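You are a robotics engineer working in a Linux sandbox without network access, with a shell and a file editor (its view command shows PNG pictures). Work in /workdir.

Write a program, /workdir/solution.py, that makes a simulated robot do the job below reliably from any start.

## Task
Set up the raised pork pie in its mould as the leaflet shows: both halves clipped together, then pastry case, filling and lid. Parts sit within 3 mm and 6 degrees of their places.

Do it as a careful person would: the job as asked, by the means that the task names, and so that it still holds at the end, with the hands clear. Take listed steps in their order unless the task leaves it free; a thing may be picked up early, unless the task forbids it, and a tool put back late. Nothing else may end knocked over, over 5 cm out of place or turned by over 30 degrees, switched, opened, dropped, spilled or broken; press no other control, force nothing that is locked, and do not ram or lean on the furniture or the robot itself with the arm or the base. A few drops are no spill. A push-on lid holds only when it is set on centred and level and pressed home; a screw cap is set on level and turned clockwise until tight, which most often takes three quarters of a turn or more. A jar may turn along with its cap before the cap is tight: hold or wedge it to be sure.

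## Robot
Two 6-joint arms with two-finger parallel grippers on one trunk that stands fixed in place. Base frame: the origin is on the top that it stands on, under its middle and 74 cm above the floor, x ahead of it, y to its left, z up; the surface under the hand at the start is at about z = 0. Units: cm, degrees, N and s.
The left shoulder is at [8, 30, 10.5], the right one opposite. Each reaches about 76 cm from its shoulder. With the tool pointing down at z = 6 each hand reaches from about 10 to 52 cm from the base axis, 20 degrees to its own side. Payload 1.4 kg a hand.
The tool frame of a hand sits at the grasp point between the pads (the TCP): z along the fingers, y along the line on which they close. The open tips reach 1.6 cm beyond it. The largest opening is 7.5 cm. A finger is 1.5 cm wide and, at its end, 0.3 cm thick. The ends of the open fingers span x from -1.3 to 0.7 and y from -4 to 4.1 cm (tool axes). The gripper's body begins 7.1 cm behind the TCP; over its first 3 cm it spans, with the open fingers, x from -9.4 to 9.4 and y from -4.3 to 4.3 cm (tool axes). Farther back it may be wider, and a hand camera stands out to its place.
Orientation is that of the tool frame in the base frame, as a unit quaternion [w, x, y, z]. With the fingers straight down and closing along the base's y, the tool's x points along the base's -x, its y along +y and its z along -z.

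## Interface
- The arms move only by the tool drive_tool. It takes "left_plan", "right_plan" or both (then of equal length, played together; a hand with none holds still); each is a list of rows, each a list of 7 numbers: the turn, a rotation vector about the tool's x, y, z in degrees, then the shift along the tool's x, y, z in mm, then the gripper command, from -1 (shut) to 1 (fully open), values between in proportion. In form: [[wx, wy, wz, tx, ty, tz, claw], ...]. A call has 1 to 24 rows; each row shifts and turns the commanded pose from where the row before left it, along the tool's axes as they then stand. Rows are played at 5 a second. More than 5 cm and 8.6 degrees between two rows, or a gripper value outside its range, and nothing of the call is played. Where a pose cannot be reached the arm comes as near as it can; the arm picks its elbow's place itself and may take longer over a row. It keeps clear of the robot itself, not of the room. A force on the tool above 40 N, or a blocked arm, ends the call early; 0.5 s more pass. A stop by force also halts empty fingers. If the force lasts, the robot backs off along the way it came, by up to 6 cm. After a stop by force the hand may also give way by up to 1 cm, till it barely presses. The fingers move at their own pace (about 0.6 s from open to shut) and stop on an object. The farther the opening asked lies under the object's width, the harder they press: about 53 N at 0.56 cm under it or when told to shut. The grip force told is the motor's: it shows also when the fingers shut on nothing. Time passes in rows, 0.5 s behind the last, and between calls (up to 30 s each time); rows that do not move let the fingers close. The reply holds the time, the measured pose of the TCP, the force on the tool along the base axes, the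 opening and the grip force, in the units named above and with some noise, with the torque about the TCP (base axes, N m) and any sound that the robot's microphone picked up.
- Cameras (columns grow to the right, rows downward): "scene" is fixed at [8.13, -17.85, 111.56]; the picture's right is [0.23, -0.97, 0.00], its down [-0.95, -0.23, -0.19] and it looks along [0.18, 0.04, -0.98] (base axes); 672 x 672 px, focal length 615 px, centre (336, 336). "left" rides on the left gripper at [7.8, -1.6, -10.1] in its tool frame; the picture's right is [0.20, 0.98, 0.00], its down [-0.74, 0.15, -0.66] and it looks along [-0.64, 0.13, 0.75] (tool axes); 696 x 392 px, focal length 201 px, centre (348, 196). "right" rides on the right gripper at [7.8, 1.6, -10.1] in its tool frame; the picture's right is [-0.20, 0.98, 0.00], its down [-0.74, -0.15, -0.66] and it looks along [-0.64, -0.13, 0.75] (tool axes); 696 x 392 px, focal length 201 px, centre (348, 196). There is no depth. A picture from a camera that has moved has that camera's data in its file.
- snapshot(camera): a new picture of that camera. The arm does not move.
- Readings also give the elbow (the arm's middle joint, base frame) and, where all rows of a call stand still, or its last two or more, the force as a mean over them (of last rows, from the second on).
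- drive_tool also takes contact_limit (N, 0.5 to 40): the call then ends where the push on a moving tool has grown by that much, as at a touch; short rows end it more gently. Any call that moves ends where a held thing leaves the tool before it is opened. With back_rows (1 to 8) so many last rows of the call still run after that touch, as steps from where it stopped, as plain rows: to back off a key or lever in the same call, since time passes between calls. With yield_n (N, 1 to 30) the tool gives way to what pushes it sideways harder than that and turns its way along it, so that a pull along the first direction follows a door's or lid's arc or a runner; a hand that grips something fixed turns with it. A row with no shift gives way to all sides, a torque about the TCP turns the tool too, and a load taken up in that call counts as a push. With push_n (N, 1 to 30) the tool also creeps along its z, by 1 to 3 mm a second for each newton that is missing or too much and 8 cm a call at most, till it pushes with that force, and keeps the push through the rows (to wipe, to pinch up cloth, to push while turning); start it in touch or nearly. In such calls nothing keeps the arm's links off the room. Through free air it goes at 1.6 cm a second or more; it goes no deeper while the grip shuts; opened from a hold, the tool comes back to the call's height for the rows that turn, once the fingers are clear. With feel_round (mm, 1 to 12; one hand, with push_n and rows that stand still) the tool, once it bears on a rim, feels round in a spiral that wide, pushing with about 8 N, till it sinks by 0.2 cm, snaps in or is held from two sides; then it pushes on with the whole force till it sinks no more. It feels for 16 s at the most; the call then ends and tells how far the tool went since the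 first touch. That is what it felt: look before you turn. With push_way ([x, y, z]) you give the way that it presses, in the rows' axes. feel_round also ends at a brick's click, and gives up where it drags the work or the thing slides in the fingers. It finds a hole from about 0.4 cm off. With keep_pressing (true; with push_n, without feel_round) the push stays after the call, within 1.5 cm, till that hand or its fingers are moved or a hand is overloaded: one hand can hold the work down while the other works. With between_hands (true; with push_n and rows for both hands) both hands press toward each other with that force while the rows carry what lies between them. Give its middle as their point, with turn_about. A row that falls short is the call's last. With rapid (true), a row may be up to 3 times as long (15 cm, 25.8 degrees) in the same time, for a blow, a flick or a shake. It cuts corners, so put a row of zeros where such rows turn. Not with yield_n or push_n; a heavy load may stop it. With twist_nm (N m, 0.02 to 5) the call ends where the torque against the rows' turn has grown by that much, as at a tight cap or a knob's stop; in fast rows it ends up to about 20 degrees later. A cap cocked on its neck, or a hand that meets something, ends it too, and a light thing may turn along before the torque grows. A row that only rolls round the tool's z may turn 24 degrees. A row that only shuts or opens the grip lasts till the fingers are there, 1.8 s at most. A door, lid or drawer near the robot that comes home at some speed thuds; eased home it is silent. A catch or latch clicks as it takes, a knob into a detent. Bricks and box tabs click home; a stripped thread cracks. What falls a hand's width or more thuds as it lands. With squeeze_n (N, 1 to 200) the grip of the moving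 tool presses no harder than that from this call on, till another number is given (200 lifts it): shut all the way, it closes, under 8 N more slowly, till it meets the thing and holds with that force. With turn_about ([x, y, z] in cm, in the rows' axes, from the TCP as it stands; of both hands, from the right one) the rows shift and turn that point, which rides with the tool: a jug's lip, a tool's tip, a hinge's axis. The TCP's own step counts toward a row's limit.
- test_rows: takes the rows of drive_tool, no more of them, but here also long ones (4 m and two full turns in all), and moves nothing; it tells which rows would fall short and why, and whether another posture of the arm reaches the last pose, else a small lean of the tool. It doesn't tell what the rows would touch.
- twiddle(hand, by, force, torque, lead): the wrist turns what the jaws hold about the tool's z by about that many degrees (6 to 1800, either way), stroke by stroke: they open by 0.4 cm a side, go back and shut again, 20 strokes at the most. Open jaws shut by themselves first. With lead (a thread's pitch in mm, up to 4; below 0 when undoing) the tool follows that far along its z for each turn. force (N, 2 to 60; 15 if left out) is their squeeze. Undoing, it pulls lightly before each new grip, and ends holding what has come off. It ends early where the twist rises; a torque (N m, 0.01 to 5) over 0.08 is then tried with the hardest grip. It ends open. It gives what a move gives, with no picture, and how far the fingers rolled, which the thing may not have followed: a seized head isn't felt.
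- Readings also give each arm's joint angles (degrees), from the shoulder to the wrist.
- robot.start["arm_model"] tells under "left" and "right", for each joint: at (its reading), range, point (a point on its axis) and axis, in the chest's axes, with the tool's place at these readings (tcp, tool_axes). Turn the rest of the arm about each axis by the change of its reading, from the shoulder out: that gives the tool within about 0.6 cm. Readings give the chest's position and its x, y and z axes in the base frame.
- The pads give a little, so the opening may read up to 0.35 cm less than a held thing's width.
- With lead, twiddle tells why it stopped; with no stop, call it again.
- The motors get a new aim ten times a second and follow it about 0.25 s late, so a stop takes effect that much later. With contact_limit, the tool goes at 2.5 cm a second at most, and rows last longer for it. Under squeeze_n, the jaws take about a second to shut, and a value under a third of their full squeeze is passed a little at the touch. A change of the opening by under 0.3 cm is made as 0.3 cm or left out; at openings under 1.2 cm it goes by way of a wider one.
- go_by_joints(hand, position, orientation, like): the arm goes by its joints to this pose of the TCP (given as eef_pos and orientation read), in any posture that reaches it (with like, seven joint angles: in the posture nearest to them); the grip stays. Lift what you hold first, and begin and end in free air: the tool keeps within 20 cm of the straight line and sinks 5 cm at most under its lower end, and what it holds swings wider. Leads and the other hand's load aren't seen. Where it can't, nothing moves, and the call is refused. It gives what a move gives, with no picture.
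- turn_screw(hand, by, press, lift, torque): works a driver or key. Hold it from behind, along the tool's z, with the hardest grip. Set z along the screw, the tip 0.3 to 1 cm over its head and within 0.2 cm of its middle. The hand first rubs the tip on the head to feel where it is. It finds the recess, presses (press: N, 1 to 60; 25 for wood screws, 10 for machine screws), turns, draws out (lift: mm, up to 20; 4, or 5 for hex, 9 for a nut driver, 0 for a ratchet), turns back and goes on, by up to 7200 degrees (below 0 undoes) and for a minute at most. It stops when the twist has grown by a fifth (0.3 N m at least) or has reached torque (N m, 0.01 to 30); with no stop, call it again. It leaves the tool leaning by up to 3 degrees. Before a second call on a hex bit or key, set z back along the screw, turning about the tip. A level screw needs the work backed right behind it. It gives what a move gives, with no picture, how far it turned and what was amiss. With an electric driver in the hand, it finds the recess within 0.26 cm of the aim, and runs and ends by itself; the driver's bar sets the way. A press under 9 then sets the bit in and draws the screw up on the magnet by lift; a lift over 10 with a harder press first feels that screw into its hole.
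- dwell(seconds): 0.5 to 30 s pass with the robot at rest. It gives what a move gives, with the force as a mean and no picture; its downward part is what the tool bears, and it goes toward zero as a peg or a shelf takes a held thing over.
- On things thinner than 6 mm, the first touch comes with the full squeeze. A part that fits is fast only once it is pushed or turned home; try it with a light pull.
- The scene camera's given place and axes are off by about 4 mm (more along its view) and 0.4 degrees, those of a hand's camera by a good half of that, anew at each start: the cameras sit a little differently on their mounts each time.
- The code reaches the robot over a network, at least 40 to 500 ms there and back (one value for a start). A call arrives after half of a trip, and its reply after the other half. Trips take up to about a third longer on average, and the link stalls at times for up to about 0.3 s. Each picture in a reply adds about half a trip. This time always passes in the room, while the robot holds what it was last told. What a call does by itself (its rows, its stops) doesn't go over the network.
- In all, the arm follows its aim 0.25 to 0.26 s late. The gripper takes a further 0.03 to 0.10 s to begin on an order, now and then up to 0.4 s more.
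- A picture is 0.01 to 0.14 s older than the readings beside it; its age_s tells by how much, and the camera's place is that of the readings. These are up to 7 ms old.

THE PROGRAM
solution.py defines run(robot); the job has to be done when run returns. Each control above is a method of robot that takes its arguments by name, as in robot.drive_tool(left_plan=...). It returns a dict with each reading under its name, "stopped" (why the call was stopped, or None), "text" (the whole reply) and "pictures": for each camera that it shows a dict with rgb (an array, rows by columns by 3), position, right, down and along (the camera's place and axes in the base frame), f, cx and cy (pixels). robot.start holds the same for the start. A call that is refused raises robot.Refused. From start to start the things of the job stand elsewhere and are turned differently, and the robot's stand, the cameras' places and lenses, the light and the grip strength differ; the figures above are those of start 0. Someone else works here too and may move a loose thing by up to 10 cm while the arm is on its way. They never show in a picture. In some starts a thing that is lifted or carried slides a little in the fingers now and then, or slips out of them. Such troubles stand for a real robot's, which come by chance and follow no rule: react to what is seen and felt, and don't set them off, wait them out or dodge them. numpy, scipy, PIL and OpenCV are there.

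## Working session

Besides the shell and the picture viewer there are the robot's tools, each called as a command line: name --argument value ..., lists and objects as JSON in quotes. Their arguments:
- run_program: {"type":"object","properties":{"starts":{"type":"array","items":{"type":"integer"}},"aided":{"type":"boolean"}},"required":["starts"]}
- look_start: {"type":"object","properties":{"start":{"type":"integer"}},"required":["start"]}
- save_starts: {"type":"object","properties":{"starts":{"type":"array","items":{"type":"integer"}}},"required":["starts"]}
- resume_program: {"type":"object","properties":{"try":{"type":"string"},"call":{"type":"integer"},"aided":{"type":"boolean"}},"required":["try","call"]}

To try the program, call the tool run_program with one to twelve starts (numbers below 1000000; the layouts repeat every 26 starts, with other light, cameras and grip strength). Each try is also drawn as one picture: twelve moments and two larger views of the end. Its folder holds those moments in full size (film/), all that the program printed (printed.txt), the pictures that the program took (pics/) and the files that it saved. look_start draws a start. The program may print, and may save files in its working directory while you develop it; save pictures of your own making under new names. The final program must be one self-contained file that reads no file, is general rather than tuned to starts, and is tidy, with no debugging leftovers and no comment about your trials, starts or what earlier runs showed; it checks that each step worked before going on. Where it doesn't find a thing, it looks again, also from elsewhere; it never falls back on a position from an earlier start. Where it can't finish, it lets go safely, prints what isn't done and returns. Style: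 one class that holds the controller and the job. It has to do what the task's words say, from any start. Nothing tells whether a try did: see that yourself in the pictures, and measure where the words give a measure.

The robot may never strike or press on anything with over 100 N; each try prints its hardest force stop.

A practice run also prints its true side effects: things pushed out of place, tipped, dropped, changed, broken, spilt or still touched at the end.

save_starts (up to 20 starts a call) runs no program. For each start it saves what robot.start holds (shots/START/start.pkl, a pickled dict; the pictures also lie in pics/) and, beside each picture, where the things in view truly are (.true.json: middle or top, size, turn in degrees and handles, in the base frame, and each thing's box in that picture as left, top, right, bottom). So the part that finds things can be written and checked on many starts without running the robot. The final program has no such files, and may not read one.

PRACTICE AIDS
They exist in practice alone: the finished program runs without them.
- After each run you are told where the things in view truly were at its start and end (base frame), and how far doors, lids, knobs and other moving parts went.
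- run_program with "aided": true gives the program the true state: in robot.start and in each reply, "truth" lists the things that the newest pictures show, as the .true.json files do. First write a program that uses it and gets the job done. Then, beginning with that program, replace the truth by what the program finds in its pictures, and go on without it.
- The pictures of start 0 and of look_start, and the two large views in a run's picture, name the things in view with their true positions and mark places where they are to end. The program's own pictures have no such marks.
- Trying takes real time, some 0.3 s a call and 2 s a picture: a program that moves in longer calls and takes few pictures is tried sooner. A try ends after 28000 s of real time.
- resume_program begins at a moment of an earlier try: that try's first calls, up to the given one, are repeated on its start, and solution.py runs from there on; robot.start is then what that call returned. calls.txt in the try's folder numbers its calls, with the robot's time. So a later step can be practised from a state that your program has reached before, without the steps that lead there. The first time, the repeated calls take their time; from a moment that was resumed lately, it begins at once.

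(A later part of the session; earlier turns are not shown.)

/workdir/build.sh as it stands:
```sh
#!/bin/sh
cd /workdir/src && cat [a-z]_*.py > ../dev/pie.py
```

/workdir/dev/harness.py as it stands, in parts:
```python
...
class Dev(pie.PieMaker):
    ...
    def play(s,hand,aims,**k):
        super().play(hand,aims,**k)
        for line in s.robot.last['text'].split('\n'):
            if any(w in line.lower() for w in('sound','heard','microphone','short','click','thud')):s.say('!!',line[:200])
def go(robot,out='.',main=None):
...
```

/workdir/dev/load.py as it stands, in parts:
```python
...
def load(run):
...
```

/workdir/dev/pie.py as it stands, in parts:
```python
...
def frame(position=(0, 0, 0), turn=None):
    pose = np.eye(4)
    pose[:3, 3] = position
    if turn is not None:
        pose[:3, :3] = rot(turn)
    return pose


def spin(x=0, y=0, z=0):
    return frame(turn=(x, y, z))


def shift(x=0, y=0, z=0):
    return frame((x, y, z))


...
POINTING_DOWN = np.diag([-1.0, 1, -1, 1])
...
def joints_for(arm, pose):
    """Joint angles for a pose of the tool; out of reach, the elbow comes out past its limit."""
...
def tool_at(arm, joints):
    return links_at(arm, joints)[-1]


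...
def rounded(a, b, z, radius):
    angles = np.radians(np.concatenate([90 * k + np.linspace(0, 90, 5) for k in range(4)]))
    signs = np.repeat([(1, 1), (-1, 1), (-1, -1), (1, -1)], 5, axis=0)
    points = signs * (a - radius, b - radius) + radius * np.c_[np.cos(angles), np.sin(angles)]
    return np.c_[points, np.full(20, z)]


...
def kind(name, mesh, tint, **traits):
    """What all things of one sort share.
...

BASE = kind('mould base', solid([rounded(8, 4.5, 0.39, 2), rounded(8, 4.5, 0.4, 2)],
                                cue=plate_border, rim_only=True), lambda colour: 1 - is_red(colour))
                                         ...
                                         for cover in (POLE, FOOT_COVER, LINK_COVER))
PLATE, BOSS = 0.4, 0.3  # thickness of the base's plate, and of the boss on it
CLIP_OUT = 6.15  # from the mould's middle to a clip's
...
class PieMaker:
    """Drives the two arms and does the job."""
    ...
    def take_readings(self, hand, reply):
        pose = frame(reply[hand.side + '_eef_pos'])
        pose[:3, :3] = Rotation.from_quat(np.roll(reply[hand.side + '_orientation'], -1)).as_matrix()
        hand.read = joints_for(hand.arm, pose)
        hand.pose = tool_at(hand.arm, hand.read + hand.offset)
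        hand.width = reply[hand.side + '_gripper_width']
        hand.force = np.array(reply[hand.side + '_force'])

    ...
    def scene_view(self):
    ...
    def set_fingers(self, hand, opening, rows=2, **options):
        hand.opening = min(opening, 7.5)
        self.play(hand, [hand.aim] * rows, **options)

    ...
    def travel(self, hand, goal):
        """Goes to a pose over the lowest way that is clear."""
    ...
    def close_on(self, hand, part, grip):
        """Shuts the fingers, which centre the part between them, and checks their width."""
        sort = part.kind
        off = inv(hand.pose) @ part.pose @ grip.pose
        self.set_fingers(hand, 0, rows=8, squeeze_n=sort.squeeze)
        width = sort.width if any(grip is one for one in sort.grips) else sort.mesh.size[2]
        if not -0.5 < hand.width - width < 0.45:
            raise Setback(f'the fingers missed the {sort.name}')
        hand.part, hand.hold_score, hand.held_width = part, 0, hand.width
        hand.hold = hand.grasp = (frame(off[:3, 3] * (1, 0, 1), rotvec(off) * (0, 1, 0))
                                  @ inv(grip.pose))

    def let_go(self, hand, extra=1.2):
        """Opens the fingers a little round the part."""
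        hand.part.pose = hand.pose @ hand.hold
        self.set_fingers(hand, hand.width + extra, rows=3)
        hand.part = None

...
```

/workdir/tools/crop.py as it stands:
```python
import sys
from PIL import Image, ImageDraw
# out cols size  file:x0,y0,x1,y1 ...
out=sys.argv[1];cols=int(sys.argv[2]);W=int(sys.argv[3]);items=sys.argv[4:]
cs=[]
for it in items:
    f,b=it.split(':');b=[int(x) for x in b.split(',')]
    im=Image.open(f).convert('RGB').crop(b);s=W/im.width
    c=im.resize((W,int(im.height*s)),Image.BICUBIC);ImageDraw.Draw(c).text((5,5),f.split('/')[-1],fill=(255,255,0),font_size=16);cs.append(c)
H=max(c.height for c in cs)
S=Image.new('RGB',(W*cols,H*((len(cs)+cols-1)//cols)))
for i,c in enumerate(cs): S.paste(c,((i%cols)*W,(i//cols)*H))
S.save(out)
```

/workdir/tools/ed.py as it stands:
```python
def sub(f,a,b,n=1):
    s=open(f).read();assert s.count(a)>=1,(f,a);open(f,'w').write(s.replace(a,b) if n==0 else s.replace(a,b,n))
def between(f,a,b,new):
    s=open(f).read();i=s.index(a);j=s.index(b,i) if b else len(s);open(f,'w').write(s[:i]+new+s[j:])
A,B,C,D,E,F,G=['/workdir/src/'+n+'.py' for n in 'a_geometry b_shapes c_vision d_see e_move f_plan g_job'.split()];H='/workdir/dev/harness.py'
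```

```bash
cd /workdir && grep -v "glide\|inspect\|take" runs/016_start4/dev.log | grep -v "look r fix [0-9.]* brd [0-9.]* \(half\|clip\|case\)" | sed 's/look r fix//; s/brd//' | cut -c1-210 | head -120
```

```text
  4  stock
  7   0.94  0.76
 13  fingers 0 -> 0.25 59.7 N
 15   0.04  0.70 held 0.35 at [-20.96 -10.74 3.09|-1.2 -1.4 89.2] e(-0.1 0.1 0.1 -1 2/2) Fz-1.3
 18   0.45  0.84 held 0.36 at [-0.04 0.33 6.97|0.1 0.4 -0.0] e(0.1 0.2 0.3 -1 0/1) Fz-1.1 base 0.75/0.8[-0.07 0.02 0.0]
 20   0.12  0.87 held 0.29 at [-0.06 0.74 1.13|0.8 0.5 -0.8] e(0.1 0.2 0.2 -1 1/1) Fz-2.0 base 0.68/0.9[-0.11 0.08 0.1]
 22   0.06  0.87 held 0.31 at [-0.10 0.64 0.49|1.0 -0.1 -0.3] e(0.1 0.2 0.1 -0 1/1) Fz1.6 base 0.69/0.9[-0.13 0.07 0.1]
 23   nudge J2 0.00(-0.16) J3 0.00(+0.30) J4 1.21(-0.24) J5 0.32(-0.23) J6 -0.32(+0.08)
 24   0.06  0.86 held 0.29 at [-0.13 0.02 0.51|-0.2 -0.1 -0.2] e(0.1 0.2 0.1 -0 0/0) Fz-1.7 base 0.72/0.9[-0.12 0.07 0.1]
 25   nudge J2 0.21(-0.27) J4 0.00(-0.18)
 26  fingers 1.45 -> 1.46 0.0 N
 28   0.04  0.83 base 0.75/0.9[-0.08 0.03 0.1] half 0.55/0.8[-0.02 0.08 1.2]
 30  stock
 33   0.75  0.88
 38   nudge J2 0.00(+0.17) J3 -0.35(+0.22) J4 0.00(-0.29) J5 0.53(-0.14)
 39   nudge J2 -0.32(+0.24) J4 0.00(+0.28)
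 40   nudge J2 -0.26(-0.00) J4 0.00(-0.35)
 42  fingers 0 -> 0.25 59.8 N
 44   0.06  0.87 held 0.42 at [-8.89 8.60 2.78|-1.1 0.1 -4.4] e(0.1 -0.1 0.2 -0 1/1) Fz-0.6 SLID[-0.03 -0.07 0.10|-1.1 0.3 -0.6]
 48   0.76  0.87 held 0.42 at [-0.85 -0.53 7.29|-0.1 1.3 -178.2] e(-0.0 0.2 0.3 1 1/1) Fz0.2 base 0.74/0.5[-0.12 -0.01 -0.0] half 0.55/0.9[-0.01 0.08 1.4]
 50   0.04  0.89 held 0.44 at [-0.14 -0.62 1.09|-0.7 -2.4 -178.1] e(-0.0 0.2 0.2 1 2/2) Fz-1.3 base 0.68/0.5[-0.12 -0.01 -0.1] half 0.52/1.0[-0.01 0.09 1.6]
 52   0.07  0.89 held 0.42 at [0.02 -0.59 0.58|-0.1 -2.3 -178.6] e(0.0 0.3 0.2 0 1/1) Fz0.6 base 0.66/0.5[-0.16 -0.01 -0.1] half 0.50/1.0[-0.01 0.09 1.6]
 53   nudge J2 0.22(-0.14)
 54   nudge J2 0.00(+0.18) J3 0.17(-0.26) J6 0.00(+0.16)
 55   nudge J1 0.00(-0.17) J4 0.23(-0.14) J6 -0.88(-0.18)
 56   0.03  0.89 held 0.43 at [0.10 -0.58 0.54|0.4 -2.5 -177.7] e(-0.0 0.1 0.3 0 2/2) Fz-0.3 base 0.69/0.5[-0.07 0.01 -0.1] half 0.50/1.0[-0.01 0.09 1.7]
 57   nudge J4 -1.18(+0.56) J5 -0.50(+0.15) J6 0.60(+0.25)
 58   0.03  0.89 held 0.39 at [0.04 -0.21 0.55|0.0 -1.6 -178.7] e(0.0 0.2 0.3 0 1/1) Fz-0.7 base 0.69/0.5[-0.06 0.03 0.0] half 0.50/0.9[-0.01 0.09 1.6]
 59   nudge J4 0.79(-0.23) J6 0.00(+0.17)
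 60   nudge J2 0.00(-0.28) J3 0.18(+0.10) J4 0.00(-0.23)
 61   nudge J2 0.14(-0.12) J4 0.00(+0.37) J6 -0.99(+0.61)
 62   0.08  0.88 held 0.43 at [-0.07 -0.53 0.60|-0.3 -2.2 -178.6] e(0.0 0.2 0.2 0 1/1) Fz-1.6 base 0.69/0.5[-0.11 0.03 0.0] half 0.50/1.0[-0.01 0.09 1.6]
 63   nudge J2 0.25(+0.03) J3 0.00(-0.36) J4 0.00(+0.16)
 64   nudge J3 0.32(-0.24) J4 0.00(-0.21)
 65   nudge J3 0.25(-0.18) J6 0.00(+0.15)
 66   0.01  0.88 held 0.41 at [-0.08 -0.39 0.61|-0.2 -2.0 -178.2] e(0.0 0.2 0.2 1 1/1) Fz0.0 base 0.71/0.5[-0.07 0.03 -0.1] half 0.51/1.0[-0.01 0.10 1.7]
 67   nudge J3 0.27(-0.24)
 68   nudge J3 0.24(-0.19)
 69   nudge J2 0.00(-0.25) J3 0.23(+0.09) J4 0.00(-0.23)
 70   0.05  0.90 held 0.39 at [-0.08 -0.37 0.64|0.3 -1.4 -177.8] e(0.0 0.2 0.4 1 1/1) Fz2.0 base 0.70/0.5[-0.06 0.02 -0.1] half 0.49/1.0[-0.01 0.10 1.7]
 71   nudge J3 0.30(-0.16)
 72   nudge J3 0.23(-0.24)
 73   nudge J3 0.24(-0.14)
 74   0.03  0.88 held 0.39 at [-0.02 -0.44 0.52|0.2 -1.5 -178.4] e(-0.0 0.1 0.2 1 1/1) Fz1.9 base 0.68/0.5[-0.06 0.03 -0.1] half 0.48/1.0[-0.01 0.11 1.7]
 75   nudge J1 0.00(-0.30) J4 -1.09(+0.93) J5 -0.09(+0.16) J6 -0.09(-0.14)
 76   0.08  0.89 held 0.40 at [-0.01 -0.45 0.55|0.4 -1.7 -178.3] e(0.0 0.1 0.3 1 1/1) Fz3.4 base 0.70/0.5[0.03 0.05 -0.1] half 0.50/1.0[-0.01 0.11 1.7]
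 77   nudge J1 0.00(+0.17) J2 0.00(-0.18) J4 -1.11(+1.01) J5 -0.12(+0.10) J6 -0.07(+0.14)
 78   0.05  0.90 held 0.39 at [-0.00 -0.44 0.55|0.5 -1.7 -178.4] e(-0.0 0.2 0.3 1 1/1) Fz4.5 base 0.69/0.5[-0.01 0.04 -0.1] half 0.49/1.0[-0.01 0.11 1.7]
 79   nudge J2 0.43(-0.58) J3 0.00(+0.20) J4 0.00(-0.34) J6 0.00(+0.36)
 80  fingers 1.45 -> 1.46 0.0 N
 82   0.08  0.87 base 0.67/0.5[-0.08 0.02 -0.2] half 0.54/0.9[-0.03 -0.41 -178.4]
 84  stock
 87   0.44  0.85
 92   nudge J2 0.00(+0.20) J4 -0.73(+0.28) J6 1.82(-0.32)
 94  fingers 0 -> 1.13 59.8 N
 96   0.06  0.84 held 0.23 at [-13.06 -9.28 2.96|1.1 0.3 -1.9] e(0.0 0.2 -0.1 1 1/1) Fz0.5
100   0.27  0.88 held 0.22 at [-6.13 -0.12 7.06|0.0 -0.7 -178.4] e(0.1 -0.1 -0.1 0 0/0) Fz-0.6 base 0.81/0.7[-0.00 0.03 -0.1] half 0.49/0.7[-0.01 0.09 1.7] half 0.63/0.4[-0.02 -0.40 -178.7]
102   0.09  0.87 held 0.21 at [-6.13 -0.45 5.98|-0.3 1.9 -178.6] e(0.1 -0.0 -0.0 0 1/1) Fz-0.5 base 0.81/0.7[-0.05 0.02 -0.0] half 0.57/0.6[-0.02 0.08 1.6] half 0.62/0.3[-0.02 -0.40 -178.6]
103   nudge J5 -0.61(+0.06) J6 3.10(-0.24)
104   0.03  0.87 held 0.21 at [-6.31 -0.25 6.03|1.2 -1.7 178.4] e(0.1 -0.1 -0.1 0 1/2) Fz-1.3 base 0.82/0.7[-0.02 0.01 -0.1] half 0.52/0.6[-0.03 0.07 1.5] half 0.59/0.3[-0.02 -0.40 -178.7]
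105   nudge J2 2.26(-0.38) J4 0.00(+0.23) J6 0.00(+0.30)
106   0.06  0.89 held 0.23 at [-6.34 -0.36 5.21|1.0 1.4 178.2] e(0.1 -0.1 -0.1 0 1/1) Fz-1.0 base 0.80/0.7[0.01 0.03 -0.0] half 0.55/0.6[-0.03 0.06 1.5] half 0.58/0.2[-0.01 -0.39 -178.8]
108   0.10  0.89 held 0.20 at [-6.11 -0.27 3.55|0.4 0.0 -179.4] e(0.0 -0.1 -0.1 1 0/1) Fz0.8 base 0.78/0.7[0.02 0.03 0.1] half 0.49/0.4[-0.04 0.06 1.2] half 0.30/0.2[-0.01 -0.39 -178.8]
110   0.03  0.88 held 0.20 at [-6.04 -0.30 2.07|-0.0 0.0 -179.0] e(0.1 0.0 -0.0 0 0/1) Fz-0.1 base 0.77/0.7[-0.07 0.04 0.1] half 0.53/0.3[-0.04 0.06 1.1] half 0.37/0.1[-0.01 -0.39 -178.8]
112   0.04  0.89 held 0.19 at [-5.98 -0.31 0.60|0.2 -0.0 -179.1] e(0.1 -0.0 -0.1 0 0/1) Fz0.4 base 0.75/0.7[-0.11 0.06 0.1] half 0.66/0.1[-0.05 0.06 1.1] half 0.23/0.0[-0.01 -0.39 -178.8]
113  fingers 2.33 -> 2.33 0.0 N
115   0.14  0.88 base 0.80/0.6[-0.06 0.04 0.0] clip 0.56/1.0[-5.96 -0.26 -179.4]
118  stock
120   0.74  0.89
125   nudge J1 0.00(+0.53) J3 -0.46(+0.09) J6 0.00(+0.43)
126   nudge J1 -0.67(+0.07) J6 0.87(-0.34)
128  fingers 0 -> 1.13 60.2 N
130   0.06  0.85 held 0.27 at [12.97 -9.53 3.11|-0.7 1.4 -2.8] e(-0.0 0.0 0.1 -1 2/1) Fz-0.8
132   0.43  0.87 held 0.30 at [5.89 0.43 7.08|-0.1 0.0 1.1] e(0.1 0.2 0.3 -1 0/2) Fz-1.6 base 0.67/0.4[-0.06 -0.02 -0.1] half 0.52/0.5[-0.04 0.03 1.5] half 0.64/0.6[-0.00 -0.37 -178.5]
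134   0.06  0.86 held 0.28 at [6.32 0.11 5.93|-0.0 -0.2 1.7] e(0.1 0.1 0.3 -0 0/2) Fz0.4 base 0.73/0.3[-0.07 0.00 0.0] half 0.54/0.5[-0.04 0.02 1.8] half 0.52/0.6[0.00 -0.36 -178.4]
135   nudge J2 1.97(-0.75) J3 0.00(+0.82) J4 0.00(-0.91)
136   0.10  0.87 held 0.29 at [6.20 0.03 4.90|-0.7 -0.3 1.9] e(0.1 0.2 0.2 -0 1/2) Fz-0.2 base 0.72/0.3[-0.05 0.01 -0.1] half 0.44/0.5[-0.05 0.01 1.6] half 0.55/0.6[0.01 -0.34 -178.4]
138   0.03  0.88 held 0.24 at [6.11 0.11 3.45|0.4 -0.1 1.7] e(0.1 0.2 0.1 -0 0/2) Fz-0.6 base 0.78/0.3[-0.06 0.01 -0.1] half 0.58/0.5[-0.07 -0.03 1.6] half 0.47/0.6[0.04 -0.31 -178.5]
140   0.03  0.88 held 0.17 at [6.12 0.14 1.88|1.1 -0.2 1.6] e(0.1 0.2 0.2 -0 1/2) Fz-0.6 base 0.81/0.2[-0.07 -0.00 0.0] half 0.55/0.5[-0.08 -0.04 1.7] half 0.43/0.6[0.04 -0.29 -178.4]
142   0.03  0.88 held 0.13 at [6.18 0.16 0.58|0.4 0.4 1.4] e(0.1 0.0 0.3 -1 1/2) Fz0.5 base 0.54/0.2[-0.02 0.02 0.0] half 0.55/0.5[-0.08 -0.04 1.7] half 0.42/0.5[0.04 -0.28 -178.2]
143  fingers 2.34 -> 2.34 0.1 N
145   0.07  0.85 base 0.74/0.3[-0.05 -0.01 -0.1] clip 0.52/0.4[6.19 0.12 0.6]
147  stock
150   1.08  0.86
155   nudge J2 0.50(-0.37) J3 0.00(+0.97) J4 0.00(-0.69) J5 0.58(+0.02) J6 1.81(-0.01)
156   nudge J2 -0.27(+0.26) J6 0.00(+0.22)
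157   nudge J3 -0.42(+1.22)
159  fingers 0 -> 5.17 5.0 N
159  SETBACK the fingers missed the pastry case
160  fingers 6.37 -> 6.38 0.1 N
164  stock
167   0.10  0.88
172   nudge J2 -0.35(+0.39)
173   nudge J2 -0.32(+0.34) J3 0.00(-0.22)
175  fingers 0 -> 5.08 5.9 N
175  SETBACK the fingers missed the pastry case
176  fingers 6.28 -> 6.28 0.1 N
180  stock
183   0.08  0.87
188   nudge J1 0.00(+0.19) J2 0.35(-0.08) J4 0.00(-0.18) J6 1.10(+0.06)
189   nudge J1 0.00(-0.18) J5 0.65(-0.07)
191  fingers 0 -> 5.4 2.9 N
191  SETBACK the fingers missed the pastry case
192  fingers 6.6 -> 6.59 0.0 N
196  stock
199   0.16  0.88
205  fingers 0 -> 5.04 6.6 N
205  SETBACK the fingers missed the pastry case
206  fingers 6.24 -> 6.25 0.0 N
```

```bash
cd /workdir && python3 - <<'E'
import pickle
s,c=pickle.load(open('/workdir/runs/016_start4/calls.pkl','rb'))
for t in c[146][2]['truth']: print(t['name'],t['centre'],t['foot_top_z'],t['yaw'])
print(c[158][2]['text'][-420:])
E
grep -n "" runs/016_start4/calls.txt | sed -n '156,162p' | cut -c1-150
PYTHONPATH=tools python3 - <<'E'
from ed import *
sub(G,"if not -0.5 < hand.width - width < 0.45:","if not -0.2 * width - 0.15 < hand.width - width < 0.45:")
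sub(G,"self.set_fingers(hand, hand.width + extra, rows=3)","self.set_fingers(hand, max(hand.width, hand.part.kind.width) + extra, rows=3)")
sub(D,"PLATE, BOSS = 0.4, 0.3","PLATE, BOSS = 0.3, 0.4")
sub(B,"rounded(8, 4.5, 0.39, 2), rounded(8, 4.5, 0.4, 2)","rounded(8, 4.5, 0.29, 2), rounded(8, 4.5, 0.3, 2)")
E
./build.sh
```

```text
mould half [35.6, -31.9, 4.4] [1.8, 7.0] -89.0
mould half [32.2, -32.1, 4.4] [1.8, 7.0] 92.0
mould clip [33.7, -25.9, 4.6] [1.8, 7.4] 91.0
mould clip [34.1, -38.3, 4.6] [1.8, 7.4] -88.0
pastry case [45.4, -40.5, 4.3] [1.5, 7.1] -109.0
pork filling [23.6, -33.6, 3.6] [1.5, 5.6] -139.0
pastry lid [33.5, -52.0, 3.7] [2.3, 5.1] -90.0
mould base [34.0, -32.0, 1.9] [1.5, 2.2] -90.0
red prep board [34.0, -32.0, 1.8] [0.0, 3.5] -90.0
2]
right_force: [-0.6, 0.5, -0.1]
right_mean force: [-0.83, 0.43, 0.1]
right_wrist_torque: [0.0, 0.0, -0.03]
right_gripper_width: 5.17
right_grasp_force: 5.0
right_joint angles: [-12.6, 32.2, 0.0, 75.8, 73.0, 82.2, -82.8]
right_elbow: [21.72, -33.49, 32.91]
right joints allow a turn about the tool's z of: [210.0, -30.0]
chest position: [-0.01, 0.0, 10.5]
chest axes: [[1.0, 0.0, 0.0], [0.0, 1.0, 0.0], [0.0, 0.0, 1.0]]
156:156 317.5 s drive_tool
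157:157 320.0 s drive_tool
158:158 320.2 s snapshot
159:159 323.6 s drive_tool
160:160 324.9 s drive_tool
161:161 327.8 s drive_tool
162:162 333.4 s drive_tool
```

run_program --starts '[4]' --aided true

```text
start 4: the program ran to its end; ended at 865 s after 432 calls; force stops 0; side effects: none; picture: runs/017_start4/film.png
truly, at the start (base frame, cm): mould half middle [23.5, -9.3, 4.1], turned 1.0 degrees; mould half middle [44.3, -23.1, 4.1], turned -96.0 degrees; mould clip middle [24.5, -19.0, 4.3], turned -90.0 degrees; mould clip middle [24.5, -45.0, 4.3], turned -90.0 degrees; pastry case middle [45.4, -40.5, 4.3], turned -109.0 degrees; pork filling middle [23.6, -33.6, 3.6], turned -139.0 degrees; pastry lid middle [33.5, -52.0, 3.7], turned -90.0 degrees; mould base middle [34.0, -32.0, 1.9], turned -90.0 degrees; red prep board middle [34.0, -32.0, 1.8], turned -90.0 degrees
truly, at the end (base frame, cm): mould half middle [43.2, -24.4, 4.2], turned -124.0 degrees; mould half middle [28.7, -31.5, 4.3], turned 93.0 degrees; mould clip middle [33.4, -25.8, 4.6], turned 93.0 degrees; mould clip middle [33.5, -37.4, 4.6], turned -90.0 degrees; pastry case middle [33.7, -31.0, 5.0], turned 91.0 degrees; pastry lid middle [33.3, -30.6, 9.0], turned -90.0 degrees; mould base middle [33.9, -32.0, 1.9], turned -90.0 degrees; red prep board middle [34.0, -32.0, 1.8], turned -90.0 degrees
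Setback: the mould half cannot be lined up.
Setback: the pastry case keeps moving.
```

```bash
cd /workdir && cat > tools/log.sh <<'E'
#!/bin/sh
# log.sh run from to : compact log
awk -v a=${2:-0} -v b=${3:-99999} '$1>=a && $1<=b' runs/$1*/dev.log | grep -v "${SKIP:-glide\|nudge}" | sed 's/look \([rl]\) fix/\1/; s/ brd//; s/  */ /g; s/-0\.0\([] |)]\)/0\1/g; s/0\.0\([] |)]\)/0\1/g;s/\([^0-9]\)0\./\1./g' | cut -c1-${W:-200}
E
chmod +x tools/log.sh; tools/log.sh 017 0 150 | grep -v "^ *[0-9]* r [.0-9]* [.0-9]* half" | head -60
```

```text
 4 stock
 4 take half right 2.0 [-.68 3.20 4.58|0 -10 0] [ 51. 4. 114. 56. 8. 51.]
 7 r .87 .76
 7 inspect half .57 [-21.14 -10.61 1.71|.1 -.4 89.8] (array([-.12, .09, .21]), -1.234527899500364, (0, 0))
 7 take half right 2.0 [-.68 3.20 4.58|0 -10 0] [ 52. 4. 114. 56. 8. 52.]
 13 fingers 0 -> .25 60.4 N
 15 r .01 .71 held .36 at [-21.02 -10.71 3.05|-.7 -1.2 89.1] e(-.1 0 .1 -0 1/2) Fz-1.4
 18 r .45 .85 held .34 at [.11 .39 6.78|.2 .7 .2] e(.1 .1 .2 0 1/1) Fz-1.9 base .71/.8[-.02 .02 0]
 20 r .13 .86 held .29 at [-.12 .84 1.05|1.1 .3 -.9] e(.1 .1 .1 -1 1/1) Fz-1.0 base .56/.9[-.06 .01 -.1]
 22 r .07 .87 held .32 at [-.06 .59 .44|.8 -.1 -.4] e(.1 .1 .2 -0 1/1) Fz.2 base .61/.9[-.06 .04 .2]
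 24 r .03 .87 held .31 at [-.06 .06 .43|-.1 -.1 .2] e(.2 .1 .1 -1 0/0) Fz-.9 base .64/.9[-.02 .05 .3]
 26 fingers 1.45 -> 1.46 .1 N
 28 r .08 .82 base .69/.9[-.02 .01 .1] half .53/.9[-.03 .05 .9]
 30 stock
 30 take half right 2.6 [.68 3.20 4.58|15.7 0 179.3] [ 12. 30. 80. 67. -10. -73.]
 33 r .73 .88
 33 inspect half .57 [-8.97 8.68 1.63|-.4 .9 -5.2] (array([ .03, -.12, .11]), .752610838523367, (1, 0))
 33 take half right 2.6 [.68 3.20 4.58|15.7 0 179.3] [ 11. 30. 79. 68. -11. -74.]
 41 fingers 0 -> .27 59.5 N
 43 r .04 .86 held .30 at [-8.80 8.62 3.21|-1.1 .3 -5.9] e(0 -.2 .2 -1 1/2) Fz-1.6
 47 r .80 .88 held .29 at [-.84 -.92 6.59|-1.1 -2.9 -178.4] e(.1 .2 .3 -0 2/4) Fz-1.0 base .69/.5[-.07 .04 0] half .55/.9[-.03 .04 .5]
 49 r .10 .89 held .29 at [-.11 -.87 .84|.2 -3.7 -179.0] e(.1 .3 .2 -1 2/3) Fz.2 base .57/.5[-.08 .14 .2] half .46/1.0[-.04 .03 .4]
 51 r .03 .88 held .30 at [-.12 -.84 .80|.2 -3.1 -179.0] e(.2 .3 .3 -1 2/3) Fz2.9 base .57/.5[-.11 .15 .1] half .46/1.0[-.03 .02 .5]
 55 r .04 .89 held .32 at [-.00 -.60 .55|1.3 -2.3 -178.9] e(.1 .3 .2 -1 2/1) Fz7.4 base .59/.5[-.10 .14 -.1] half .46/1.0[-.03 .01 .7]
 59 r .05 .87 held .40 at [.04 -.37 .61|-.5 .2 -178.9] e(.1 .4 .2 0 0/1) Fz9.9 base .60/.5[-.15 .14 -.1] half .47/.9[-.03 .01 .8]
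 63 r .02 .89 held .41 at [.05 -.34 .61|0 -.2 -178.6] e(.1 .4 .3 0 0/1) Fz13.0 base .65/.5[-.16 .16 .1] half .46/.9[-.03 .00 .7]
 67 r .05 .88 held .40 at [.06 -.36 .53|.8 -1.6 -178.5] e(.1 .4 .3 1 1/0) Fz13.8 base .68/.5[-.19 .15 .1] half .50/.9[-.03 -.00 .7]
 71 r .04 .88 held .40 at [.06 -.37 .53|.7 -1.8 -178.5] e(.1 .4 .3 1 1/0) Fz15.5 base .69/.5[-.16 .14 .1] half .48/.9[-.03 -.01 .7]
 73 r .09 .88 held .39 at [.06 -.37 .49|.4 -2.0 -178.4] e(.1 .4 .2 1 1/0) Fz14.9 base .68/.5[-.17 .12 0] half .48/.9[-.03 -.02 .7]
 77 r .11 .89 held .40 at [.12 -.41 .48|.9 -1.4 -179.0] e(0 .3 .2 -0 1/0) Fz18.1 base .67/.5[-.17 .11 0] half .50/.9[-.03 -.02 .7]
 81 r .05 .88 held .39 at [.11 -.41 .47|.7 -1.4 -179.1] e(0 .3 .2 -0 1/0) Fz16.4 base .67/.5[-.16 .08 -.2] half .49/.9[-.03 -.03 .7]
 85 r .03 .88 held .38 at [.12 -.41 .48|.9 -2.1 -179.3] e(0 .4 .2 -0 1/0) Fz15.9 base .69/.5[-.16 .06 -.2] half .50/.9[-.03 -.03 .7]
 89 r .03 .88 held .39 at [.08 -.43 .46|.8 -2.3 -179.5] e(0 .3 .2 0 1/0) Fz16.9 base .69/.5[-.19 .05 -.3] half .49/.9[-.03 -.03 .7]
 93 r .04 .88 held .39 at [.07 -.44 .46|0 -2.4 -179.5] e(0 .3 .2 0 1/1) Fz18.5 base .69/.5[-.19 .03 -.4] half .51/.9[-.03 -.02 .7]
 97 r .11 .88 held .39 at [.06 -.48 .46|-.1 -2.6 -179.5] e(-.1 .3 .2 0 2/1) Fz18.8 base .69/.5[-.16 -.00 -.3] half .48/1.0[-.03 -.02 .7]
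 99 r .06 .88 held .38 at [.09 -.49 .45|0 -2.9 -179.2] e(-.1 .2 .2 0 2/1) Fz18.7 base .68/.5[-.15 .00 -.4] half .50/1.0[-.03 -.03 .8]
101 r .11 .89 held .39 at [.04 -.50 .45|.2 -2.9 -179.2] e(0 .3 .2 0 2/1) Fz18.8 base .69/.5[-.14 -.02 -.4] half .48/1.0[-.03 -.02 .7]
104 r .07 .88 held .39 at [.06 -.51 .46|-.3 -3.2 -179.3] e(0 .3 .3 0 2/1) Fz19.0 base .69/.5[-.18 -.03 -.3] half .47/1.0[-.03 -.03 .7]
108 r .28 .88 held .38 at [.06 -.52 .48|-.2 -6.4 -179.1] e(0 .3 .2 0 4/3) Fz12.5 base .71/.5[-.14 -.06 -.4] half .47/.9[-.03 -.02 .8]
112 r .08 .87 held .39 at [-.30 -1.39 .48|-.8 -6.2 -179.0] e(0 .3 .2 1 4/3) Fz19.4 base .70/.5[-.13 -.05 -.3] half .51/1.0[-.03 -.02 .7]
114 r .05 .88 held .39 at [-.29 -1.40 .48|-.8 -4.4 -179.1] e(0 .3 .2 1 3/2) Fz17.7 base .69/.5[-.15 -.03 -.3] half .50/1.0[-.04 -.03 .6]
116 r .09 .87 held .38 at [-.30 -1.41 .48|-.8 -3.9 -179.0] e(0 .3 .3 1 2/2) Fz19.6 base .66/.5[-.16 -.03 -.3] half .49/1.0[-.04 -.04 .6]
116 SETBACK the mould half cannot be lined up
120 r .93 .62 held .34 at [-24.88 5.32 .43|-1.0 -3.8 -88.2] e(-.1 0 .2 0 3/3) Fz8.5
122 r .11 .63 held .36 at [-25.00 5.42 .24|-.6 -1.8 -88.7] e(0 0 .2 0 2/1) Fz6.3 base .59/.6[-.15 -.01 -.2] half .05/.8[-.04 -.04 .6]
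124 r .06 .62 held .35 at [-25.45 5.64 .11|-.2 -.8 -88.9] e(0 .1 .2 1 1/0) Fz6.6 base .72/.5[.02 .01 -.3] half .05/.7[-.04 -.04 .6]
128 r .02 .62 held .36 at [-26.01 5.89 .20|-.6 0 -89.1] e(0 0 .2 1 1/1) Fz3.9 base .72/.5[.04 .03 -.1] half .05/.6[-.04 -.04 .6]
132 r .09 .62 held .35 at [-26.11 5.75 .22|-.9 0 -89.3] e(0 0 .3 1 1/1) Fz2.4 base .73/.5[.04 .02 -.1] half .05/.7[-.04 -.04 .6]
134 r .06 .62 held .36 at [-26.15 5.82 .20|-.6 .1 -90] e(0 0 .2 -0 1/1) Fz3.2 base .72/.5[.10 .03 0] half .05/.7[-.04 -.04 .6]
136 r .16 .61 held .35 at [-26.14 5.78 .27|-.9 0 -90] e(-.1 0 .3 -0 1/1) Fz3.1 base .71/.5[.11 .04 0] half .04/.7[-.04 -.04 .6]
138 fingers 1.47 -> 1.47 0 N
142 stock
142 take half right 2.2 [.68 3.20 4.58|15.7 0 179.3] [32. 29. 82. 62. 5. 31.]
145 r .14 .63
145 inspect half .50 [-25.56 5.46 1.91|-.4 -.9 -89.8] (array([-.1 , .02, .42]), .20776726648193744, (1, 0))
145 take half right 2.2 [.68 3.20 4.58|15.7 0 179.3] [31. 28. 82. 62. 5. 31.]
```

```bash
cd /workdir && R=runs/017_start4/ov; ls $R | sed -n '12,22p' | tr '\n' ' '; tools/log.sh 017 34 42; python3 tools/crop.py pics/a.png 2 800 $R/040.jpg:480,60,920,440 $R/043.jpg:480,60,920,440 $R/049.jpg:480,60,920,440 $R/059.jpg:480,60,920,440
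```

```text
030.jpg 033.jpg 035.jpg 037.jpg 040.jpg 043.jpg 047.jpg 049.jpg 051.jpg 055.jpg 059.jpg  35 r .04 .86 half .51/.9[-8.95 8.68 -5.2]
 37 r .12 .76 half .45/.8[-8.90 8.70 -5.5]
 40 r .10 .73 half .50/.8[-8.92 8.72 -5.3]
 41 fingers 0 -> .27 59.5 N
```

View /workdir/pics/a.png

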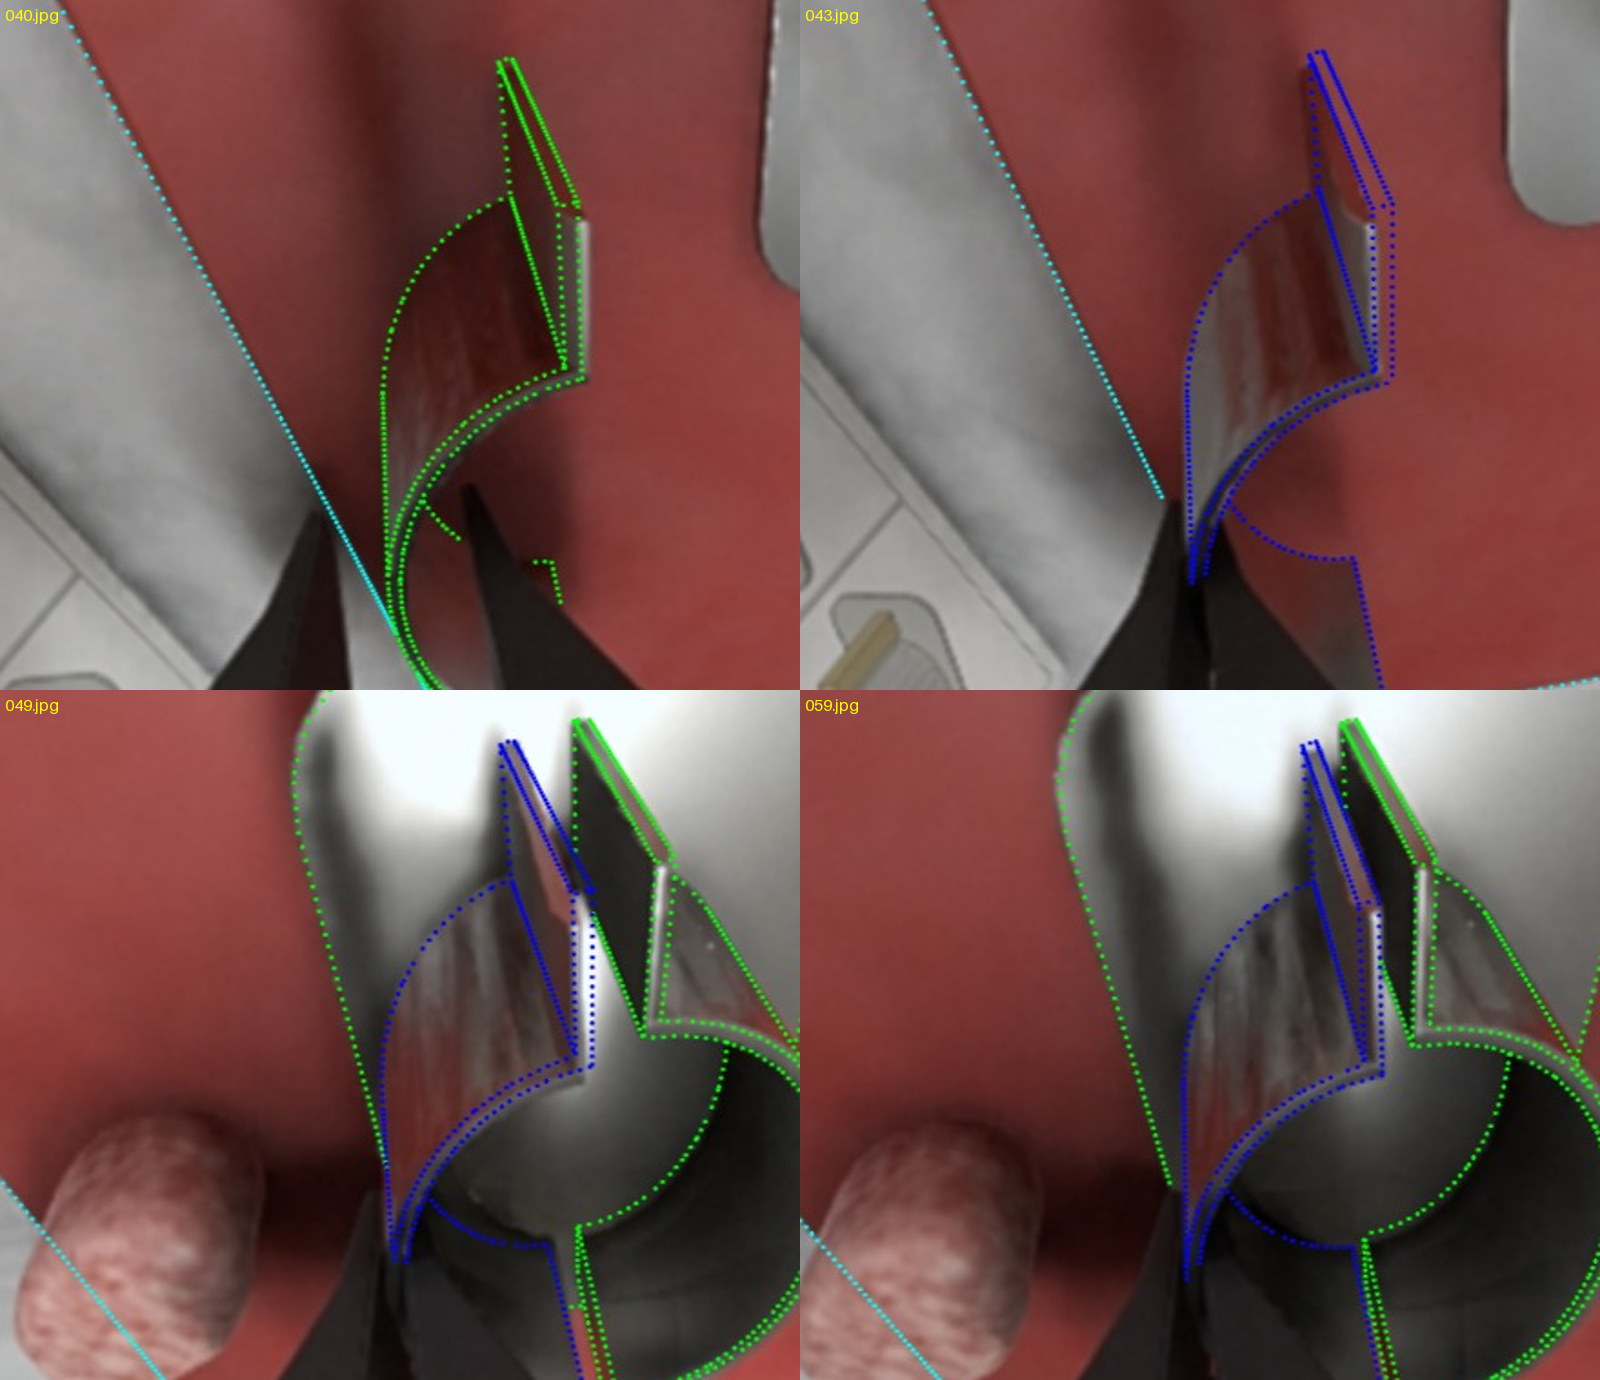

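```bash
cd /workdir/dev && cat > t_joints.py <<'E'
import pickle,sys
from dbg import *
run,a,b=sys.argv[1],int(sys.argv[2]),int(sys.argv[3])
start,calls=pickle.load(open(f'../runs/{run}/calls.pkl','rb'))
class F:pass
r=F();r.start=start;m=PieMaker(r);h=m.hands[0];cmd=h.pose.copy();last=h.read
for i,(n,k,rep) in enumerate(calls,1):
    if n!='drive_tool' or 'right_plan' not in k:continue
    aims=[]
    for row in k['right_plan']:cmd=cmd@frame(np.array(row[3:6])/10,row[:3]);aims.append(joints_for(h.arm,cmd))
    m.take_readings(h,rep)
    if rep['stopped']:cmd=h.pose.copy()
    aims=np.array(aims)
    if a<=i<=b:print(i,len(aims),'moved',h.read-last,'read-aim',h.read-aims[-1],'F',h.force)
    last=h.read
E
python3 t_joints.py 016_start4 149 175; python3 t_joints.py 016_start4 131 142
```

```text
149 10 moved [ 17.51   3.47  -3.11  -0.29  -2.43 -19.89] read-aim [-0.33 -0.18  0.07  0.1   0.13 -0.17] F [ 1.2 -0.2 -0.1]
151 6 moved [ 1.67  1.49  3.57 -1.78  0.36  1.  ] read-aim [-0.22 -0.54  0.04  0.54 -0.05 -0.35] F [-1.7  1.2 -0.2]
153 7 moved [-0.26  0.42  5.16 -5.93 -0.1  -0.33] read-aim [-0.07 -0.25 -1.14  1.1   0.14  0.18] F [ 0.1  1.2 -0.2]
155 11 moved [ 0.01  0.13  0.97 -0.69  0.6   1.8 ] read-aim [-0.06 -0.8  -0.18  0.41 -0.16 -0.41] F [-0.2  0.8 -0.4]
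156 9 moved [-0.03 -0.01  0.09  0.07  0.    0.22] read-aim [-0.09 -0.43 -0.09  0.48 -0.15 -0.2 ] F [-0.3  0.7 -0.6]
157 9 moved [ 0.03  0.14  0.79 -0.13  0.04  0.04] read-aim [-0.05 -0.29  0.37  0.35 -0.11 -0.15] F [-1.3  0.2 -0.4]
159 8 moved [-0.14  0.   -0.31  0.16 -0.01 -0.04] read-aim [-0.2  -0.28  0.07  0.51 -0.12 -0.19] F [-0.6  0.5 -0.1]
160 2 moved [ 0.01 -0.01  0.01 -0.01 -0.    0.01] read-aim [-0.18 -0.29  0.08  0.5  -0.12 -0.18] F [-0.3  0.6 -0.7]
161 11 moved [  0.     0.23 -10.14   9.02   0.04  -0.03] read-aim [-0.1  -0.53  0.03  0.33  0.03 -0.22] F [-2.4  0.1 -0.2]
162 24 moved [-67.62 -16.97  14.7    0.55   7.28  65.82] read-aim [-0.16  1.15 -1.41  0.81 -0.09 -0.63] F [ 0.8  0.1 -1.2]
163 12 moved [-19.59  -4.09   2.78   3.45   1.61  16.89] read-aim [-0.23 -0.08 -0.64  0.41 -0.09 -0.44] F [-0.2  0.9  0.4]
165 24 moved [ 69.14  14.21 -13.35  -4.55  -7.62 -65.63] read-aim [-0.55 -0.55  0.51  0.2   0.09  0.11] F [-1.4  0.5 -0.1]
166 10 moved [ 18.01   3.23  -3.89   0.45  -1.93 -19.41] read-aim [-0.27 -0.65  0.06  0.33  0.15  0.  ] F [-1.7  0.4 -1. ]
168 6 moved [ 0.29  1.22  5.78 -3.79  0.07  0.28] read-aim [-0.31 -1.21  0.79 -0.08 -0.19 -0.55] F [-1.4 -0.3 -0.8]
170 6 moved [-0.11  0.91  5.3  -5.75  0.03  0.43] read-aim [-0.43 -0.76  0.32  0.42 -0.23 -0.44] F [-1.2  0.5 -0.5]
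172 9 moved [ 0.05  0.03 -0.09 -0.02  0.07 -0.1 ] read-aim [-0.38 -0.62  0.23  0.4  -0.16 -0.55] F [-1.6  0.1 -1.3]
173 9 moved [ 0.08  0.03 -0.22  0.09  0.08  0.08] read-aim [-0.3  -0.39  0.01  0.49 -0.08 -0.46] F [-2.4  1.4  0.1]
175 8 moved [-0.   -0.03 -0.02 -0.04  0.08  0.  ] read-aim [-0.3  -0.42 -0.01  0.45 -0.   -0.46] F [-0.4 -0.9 -0.3]
131 20 moved [ 23.55  11.18 -19.9   10.72   2.33  19.68] read-aim [-0.33 -0.17 -0.1   0.52 -0.16 -0.39] F [ 0.2  0.3 -1.6]
133 7 moved [-0.88 -1.13  3.79 -3.35  0.07 -1.2 ] read-aim [ 0.02  1.06 -1.19  1.19  0.24  0.19] F [ 1.3 -0.3  0.4]
135 11 moved [ 0.07  1.22  0.82 -0.91 -0.07 -0.04] read-aim [ 0.09 -0.4  -0.37  0.28  0.17  0.15] F [-1.3  0.2 -0.2]
137 9 moved [-0.14 -0.83  4.23 -4.32 -0.55  0.26] read-aim [ 0.03  0.53 -0.61  0.53  0.07  0.  ] F [ 1.3 -0.5 -0.6]
139 8 moved [ 0.05 -0.15  3.74 -4.11  0.01 -0.09] read-aim [-0.02 -0.45  0.02 -0.19 -0.04 -0.38] F [ 0.4  0.5 -0.6]
141 7 moved [-0.17  0.85  2.29 -2.9  -0.02 -0.06] read-aim [-0.38 -0.37 -0.34  0.17 -0.2  -0.06] F [-1.1 -0.5  0.5]
```

```bash
cd /workdir && cat > solution.py <<'E'
import sys
sys.path.insert(0,'/workdir/dev')
import harness
from dbg import *
def main(m):
    m.scene_view();h=m.hands[0]
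    m.travel(h,frame((36,-30,12))@POINTING_DOWN@spin(z=-80)@spin(y=-10))
    rng=np.random.default_rng(0);base=tool_at(h.arm,h.aim);out={}
    for name,n,ease in (('lin3',3,0),('cos6',6,1),('cos12',12,1),('lin8',8,0),('lin16',16,0),('out8',8,2)):
        R=[]
        for k in range(8):
            goal=joints_for(h.arm,shift(rng.normal()*.3,0,(2.5,0)[k%2]+rng.normal()*.2)@base);e=np.arange(1,n+1)/n
            e=[e,(1-np.cos(np.pi*e))/2,1-(1-e)**2][ease];a0=h.aim.copy()
            m.play(h,[a0+(goal-a0)*x for x in e]+[goal]);r1=h.read-goal
            m.play(h,[goal]*3);R.append((r1,h.read-goal))
        R=np.array(R)[:,:,1:4]
        print(name,'up',R[0::2,0].mean(0),R[0::2,0].std(0),'down',R[1::2,0].mean(0),R[1::2,0].std(0),'creep',np.abs(R[:,1]-R[:,0]).max(0))
def run(robot): harness.go(robot,main=main)
E
```

```text
(no output)
```

run_program --starts '[4,40]' --aided true

```text
start 4: the program ran to its end; ended at 195 s after 98 calls; force stops 0; side effects: none; picture: runs/018_start4/film.png
truly, at the start (base frame, cm): mould half middle [23.5, -9.3, 4.1], turned 1.0 degrees; mould half middle [44.3, -23.1, 4.1], turned -96.0 degrees; mould clip middle [24.5, -19.0, 4.3], turned -90.0 degrees; mould clip middle [24.5, -45.0, 4.3], turned -90.0 degrees; pastry case middle [45.4, -40.5, 4.3], turned -109.0 degrees; pork filling middle [23.6, -33.6, 3.6], turned -139.0 degrees; pastry lid middle [33.5, -52.0, 3.7], turned -90.0 degrees; mould base middle [34.0, -32.0, 1.9], turned -90.0 degrees; red prep board middle [34.0, -32.0, 1.8], turned -90.0 degrees
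truly, at the end (base frame, cm): mould half middle [23.5, -9.3, 4.1], turned 1.0 degrees; mould half middle [44.3, -23.1, 4.1], turned -96.0 degrees; mould clip middle [24.5, -19.0, 4.3], turned -90.0 degrees; mould clip middle [24.5, -45.0, 4.3], turned -90.0 degrees; pastry case middle [45.4, -40.5, 4.3], turned -109.0 degrees; pork filling middle [23.6, -33.6, 3.6], turned -139.0 degrees; pastry lid middle [33.5, -52.0, 3.7], turned -90.0 degrees; mould base middle [34.0, -32.0, 1.9], turned -90.0 degrees; red prep board middle [34.0, -32.0, 1.8], turned -90.0 degrees; pork pie leaflet middle [64.4, -32.0, 13.3], turned -91.0 degrees
lin3 up [ 0.35  0.93 -0.39] [0.18 0.18 0.1 ] down [-0.02 -0.32  0.43] [0.35 0.18 0.15] creep [0.13 0.12 0.16]
cos6 up [-0.21  0.9  -0.54] [0.34 0.15 0.11] down [ 0.37 -0.3   0.27] [0.38 0.15 0.09] creep [0.07 0.06 0.07]
cos12 up [ 0.2   0.92 -0.69] [0.32 0.27 0.16] down [-0.38 -0.11  0.1 ] [0.14 0.04 0.06] creep [0.07 0.06 0.07]
lin8 up [-0.21  1.05 -0.66] [0.4  0.25 0.12] down [ 0.37 -0.09  0.06] [0.44 0.12 0.14] creep [0.02 0.05 0.03]
lin16 up [ 0.21  1.07 -0.79] [0.37 0.07 0.13] down [ 0.02 -0.1   0.01] [0.44 0.17 0.1 ] creep [0.02 0.05 0.03]
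out8 up [ 0.22  0.97 -0.87] [0.21 0.04 0.07] down [ 0.07 -0.06 -0.03] [0.4  0.26 0.07] creep [0.02 0.05 0.03]

start 40: the program ran to its end; ended at 201 s after 98 calls; force stops 0; side effects: none; picture: runs/018_start40/film.png
truly, at the start (base frame, cm): mould half middle [20.2, -0.2, 4.1], turned -169.0 degrees; mould half middle [29.7, -9.8, 4.1], turned -4.0 degrees; mould clip middle [19.5, -9.0, 4.3], turned -90.0 degrees; mould clip middle [19.5, -35.0, 4.3], turned -90.0 degrees; pastry case middle [38.5, -42.0, 4.3], turned -90.0 degrees; pork filling middle [18.9, -28.2, 3.6], turned 136.0 degrees; pastry lid middle [28.5, -42.0, 3.7], turned -90.0 degrees; mould base middle [29.0, -22.0, 1.9], turned -90.0 degrees; red prep board middle [29.0, -22.0, 1.8], turned -90.0 degrees
truly, at the end (base frame, cm): mould half middle [20.2, -0.2, 4.1], turned -169.0 degrees; mould half middle [29.7, -9.8, 4.1], turned -4.0 degrees; mould clip middle [19.5, -9.0, 4.3], turned -90.0 degrees; mould clip middle [19.5, -35.0, 4.3], turned -90.0 degrees; pastry case middle [38.5, -42.0, 4.3], turned -90.0 degrees; pork filling middle [18.9, -28.2, 3.6], turned 136.0 degrees; pastry lid middle [28.5, -42.0, 3.7], turned -90.0 degrees; mould base middle [29.0, -22.0, 1.9], turned -90.0 degrees; red prep board middle [29.0, -22.0, 1.8], turned -90.0 degrees; pork pie leaflet middle [57.9, -22.3, 13.3], turned -96.0 degrees
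lin3 up [ 0.35  0.8  -0.42] [0.24 0.21 0.06] down [-0.06 -0.13  0.15] [0.47 0.17 0.1 ] creep [0.15 0.17 0.18]
cos6 up [-0.34  1.08 -0.71] [0.35 0.16 0.16] down [ 0.26 -0.22  0.12] [0.56 0.09 0.09] creep [0.07 0.1  0.11]
cos12 up [ 0.16  0.96 -0.63] [0.23 0.09 0.08] down [-0.36 -0.31  0.26] [0.15 0.14 0.08] creep [0.09 0.13 0.12]
lin8 up [-0.18  0.92 -0.61] [0.45 0.08 0.08] down [ 0.2  -0.02  0.04] [0.48 0.08 0.04] creep [0.02 0.05 0.03]
lin16 up [ 0.09  1.04 -0.62] [0.43 0.23 0.13] down [-0.02 -0.17  0.11] [0.48 0.07 0.04] creep [0.13 0.12 0.15]
out8 up [ 0.37  1.02 -0.77] [0.22 0.14 0.11] down [ 0.16 -0.25  0.13] [0.33 0.16 0.15] creep [0.06 0.05 0.12]
```

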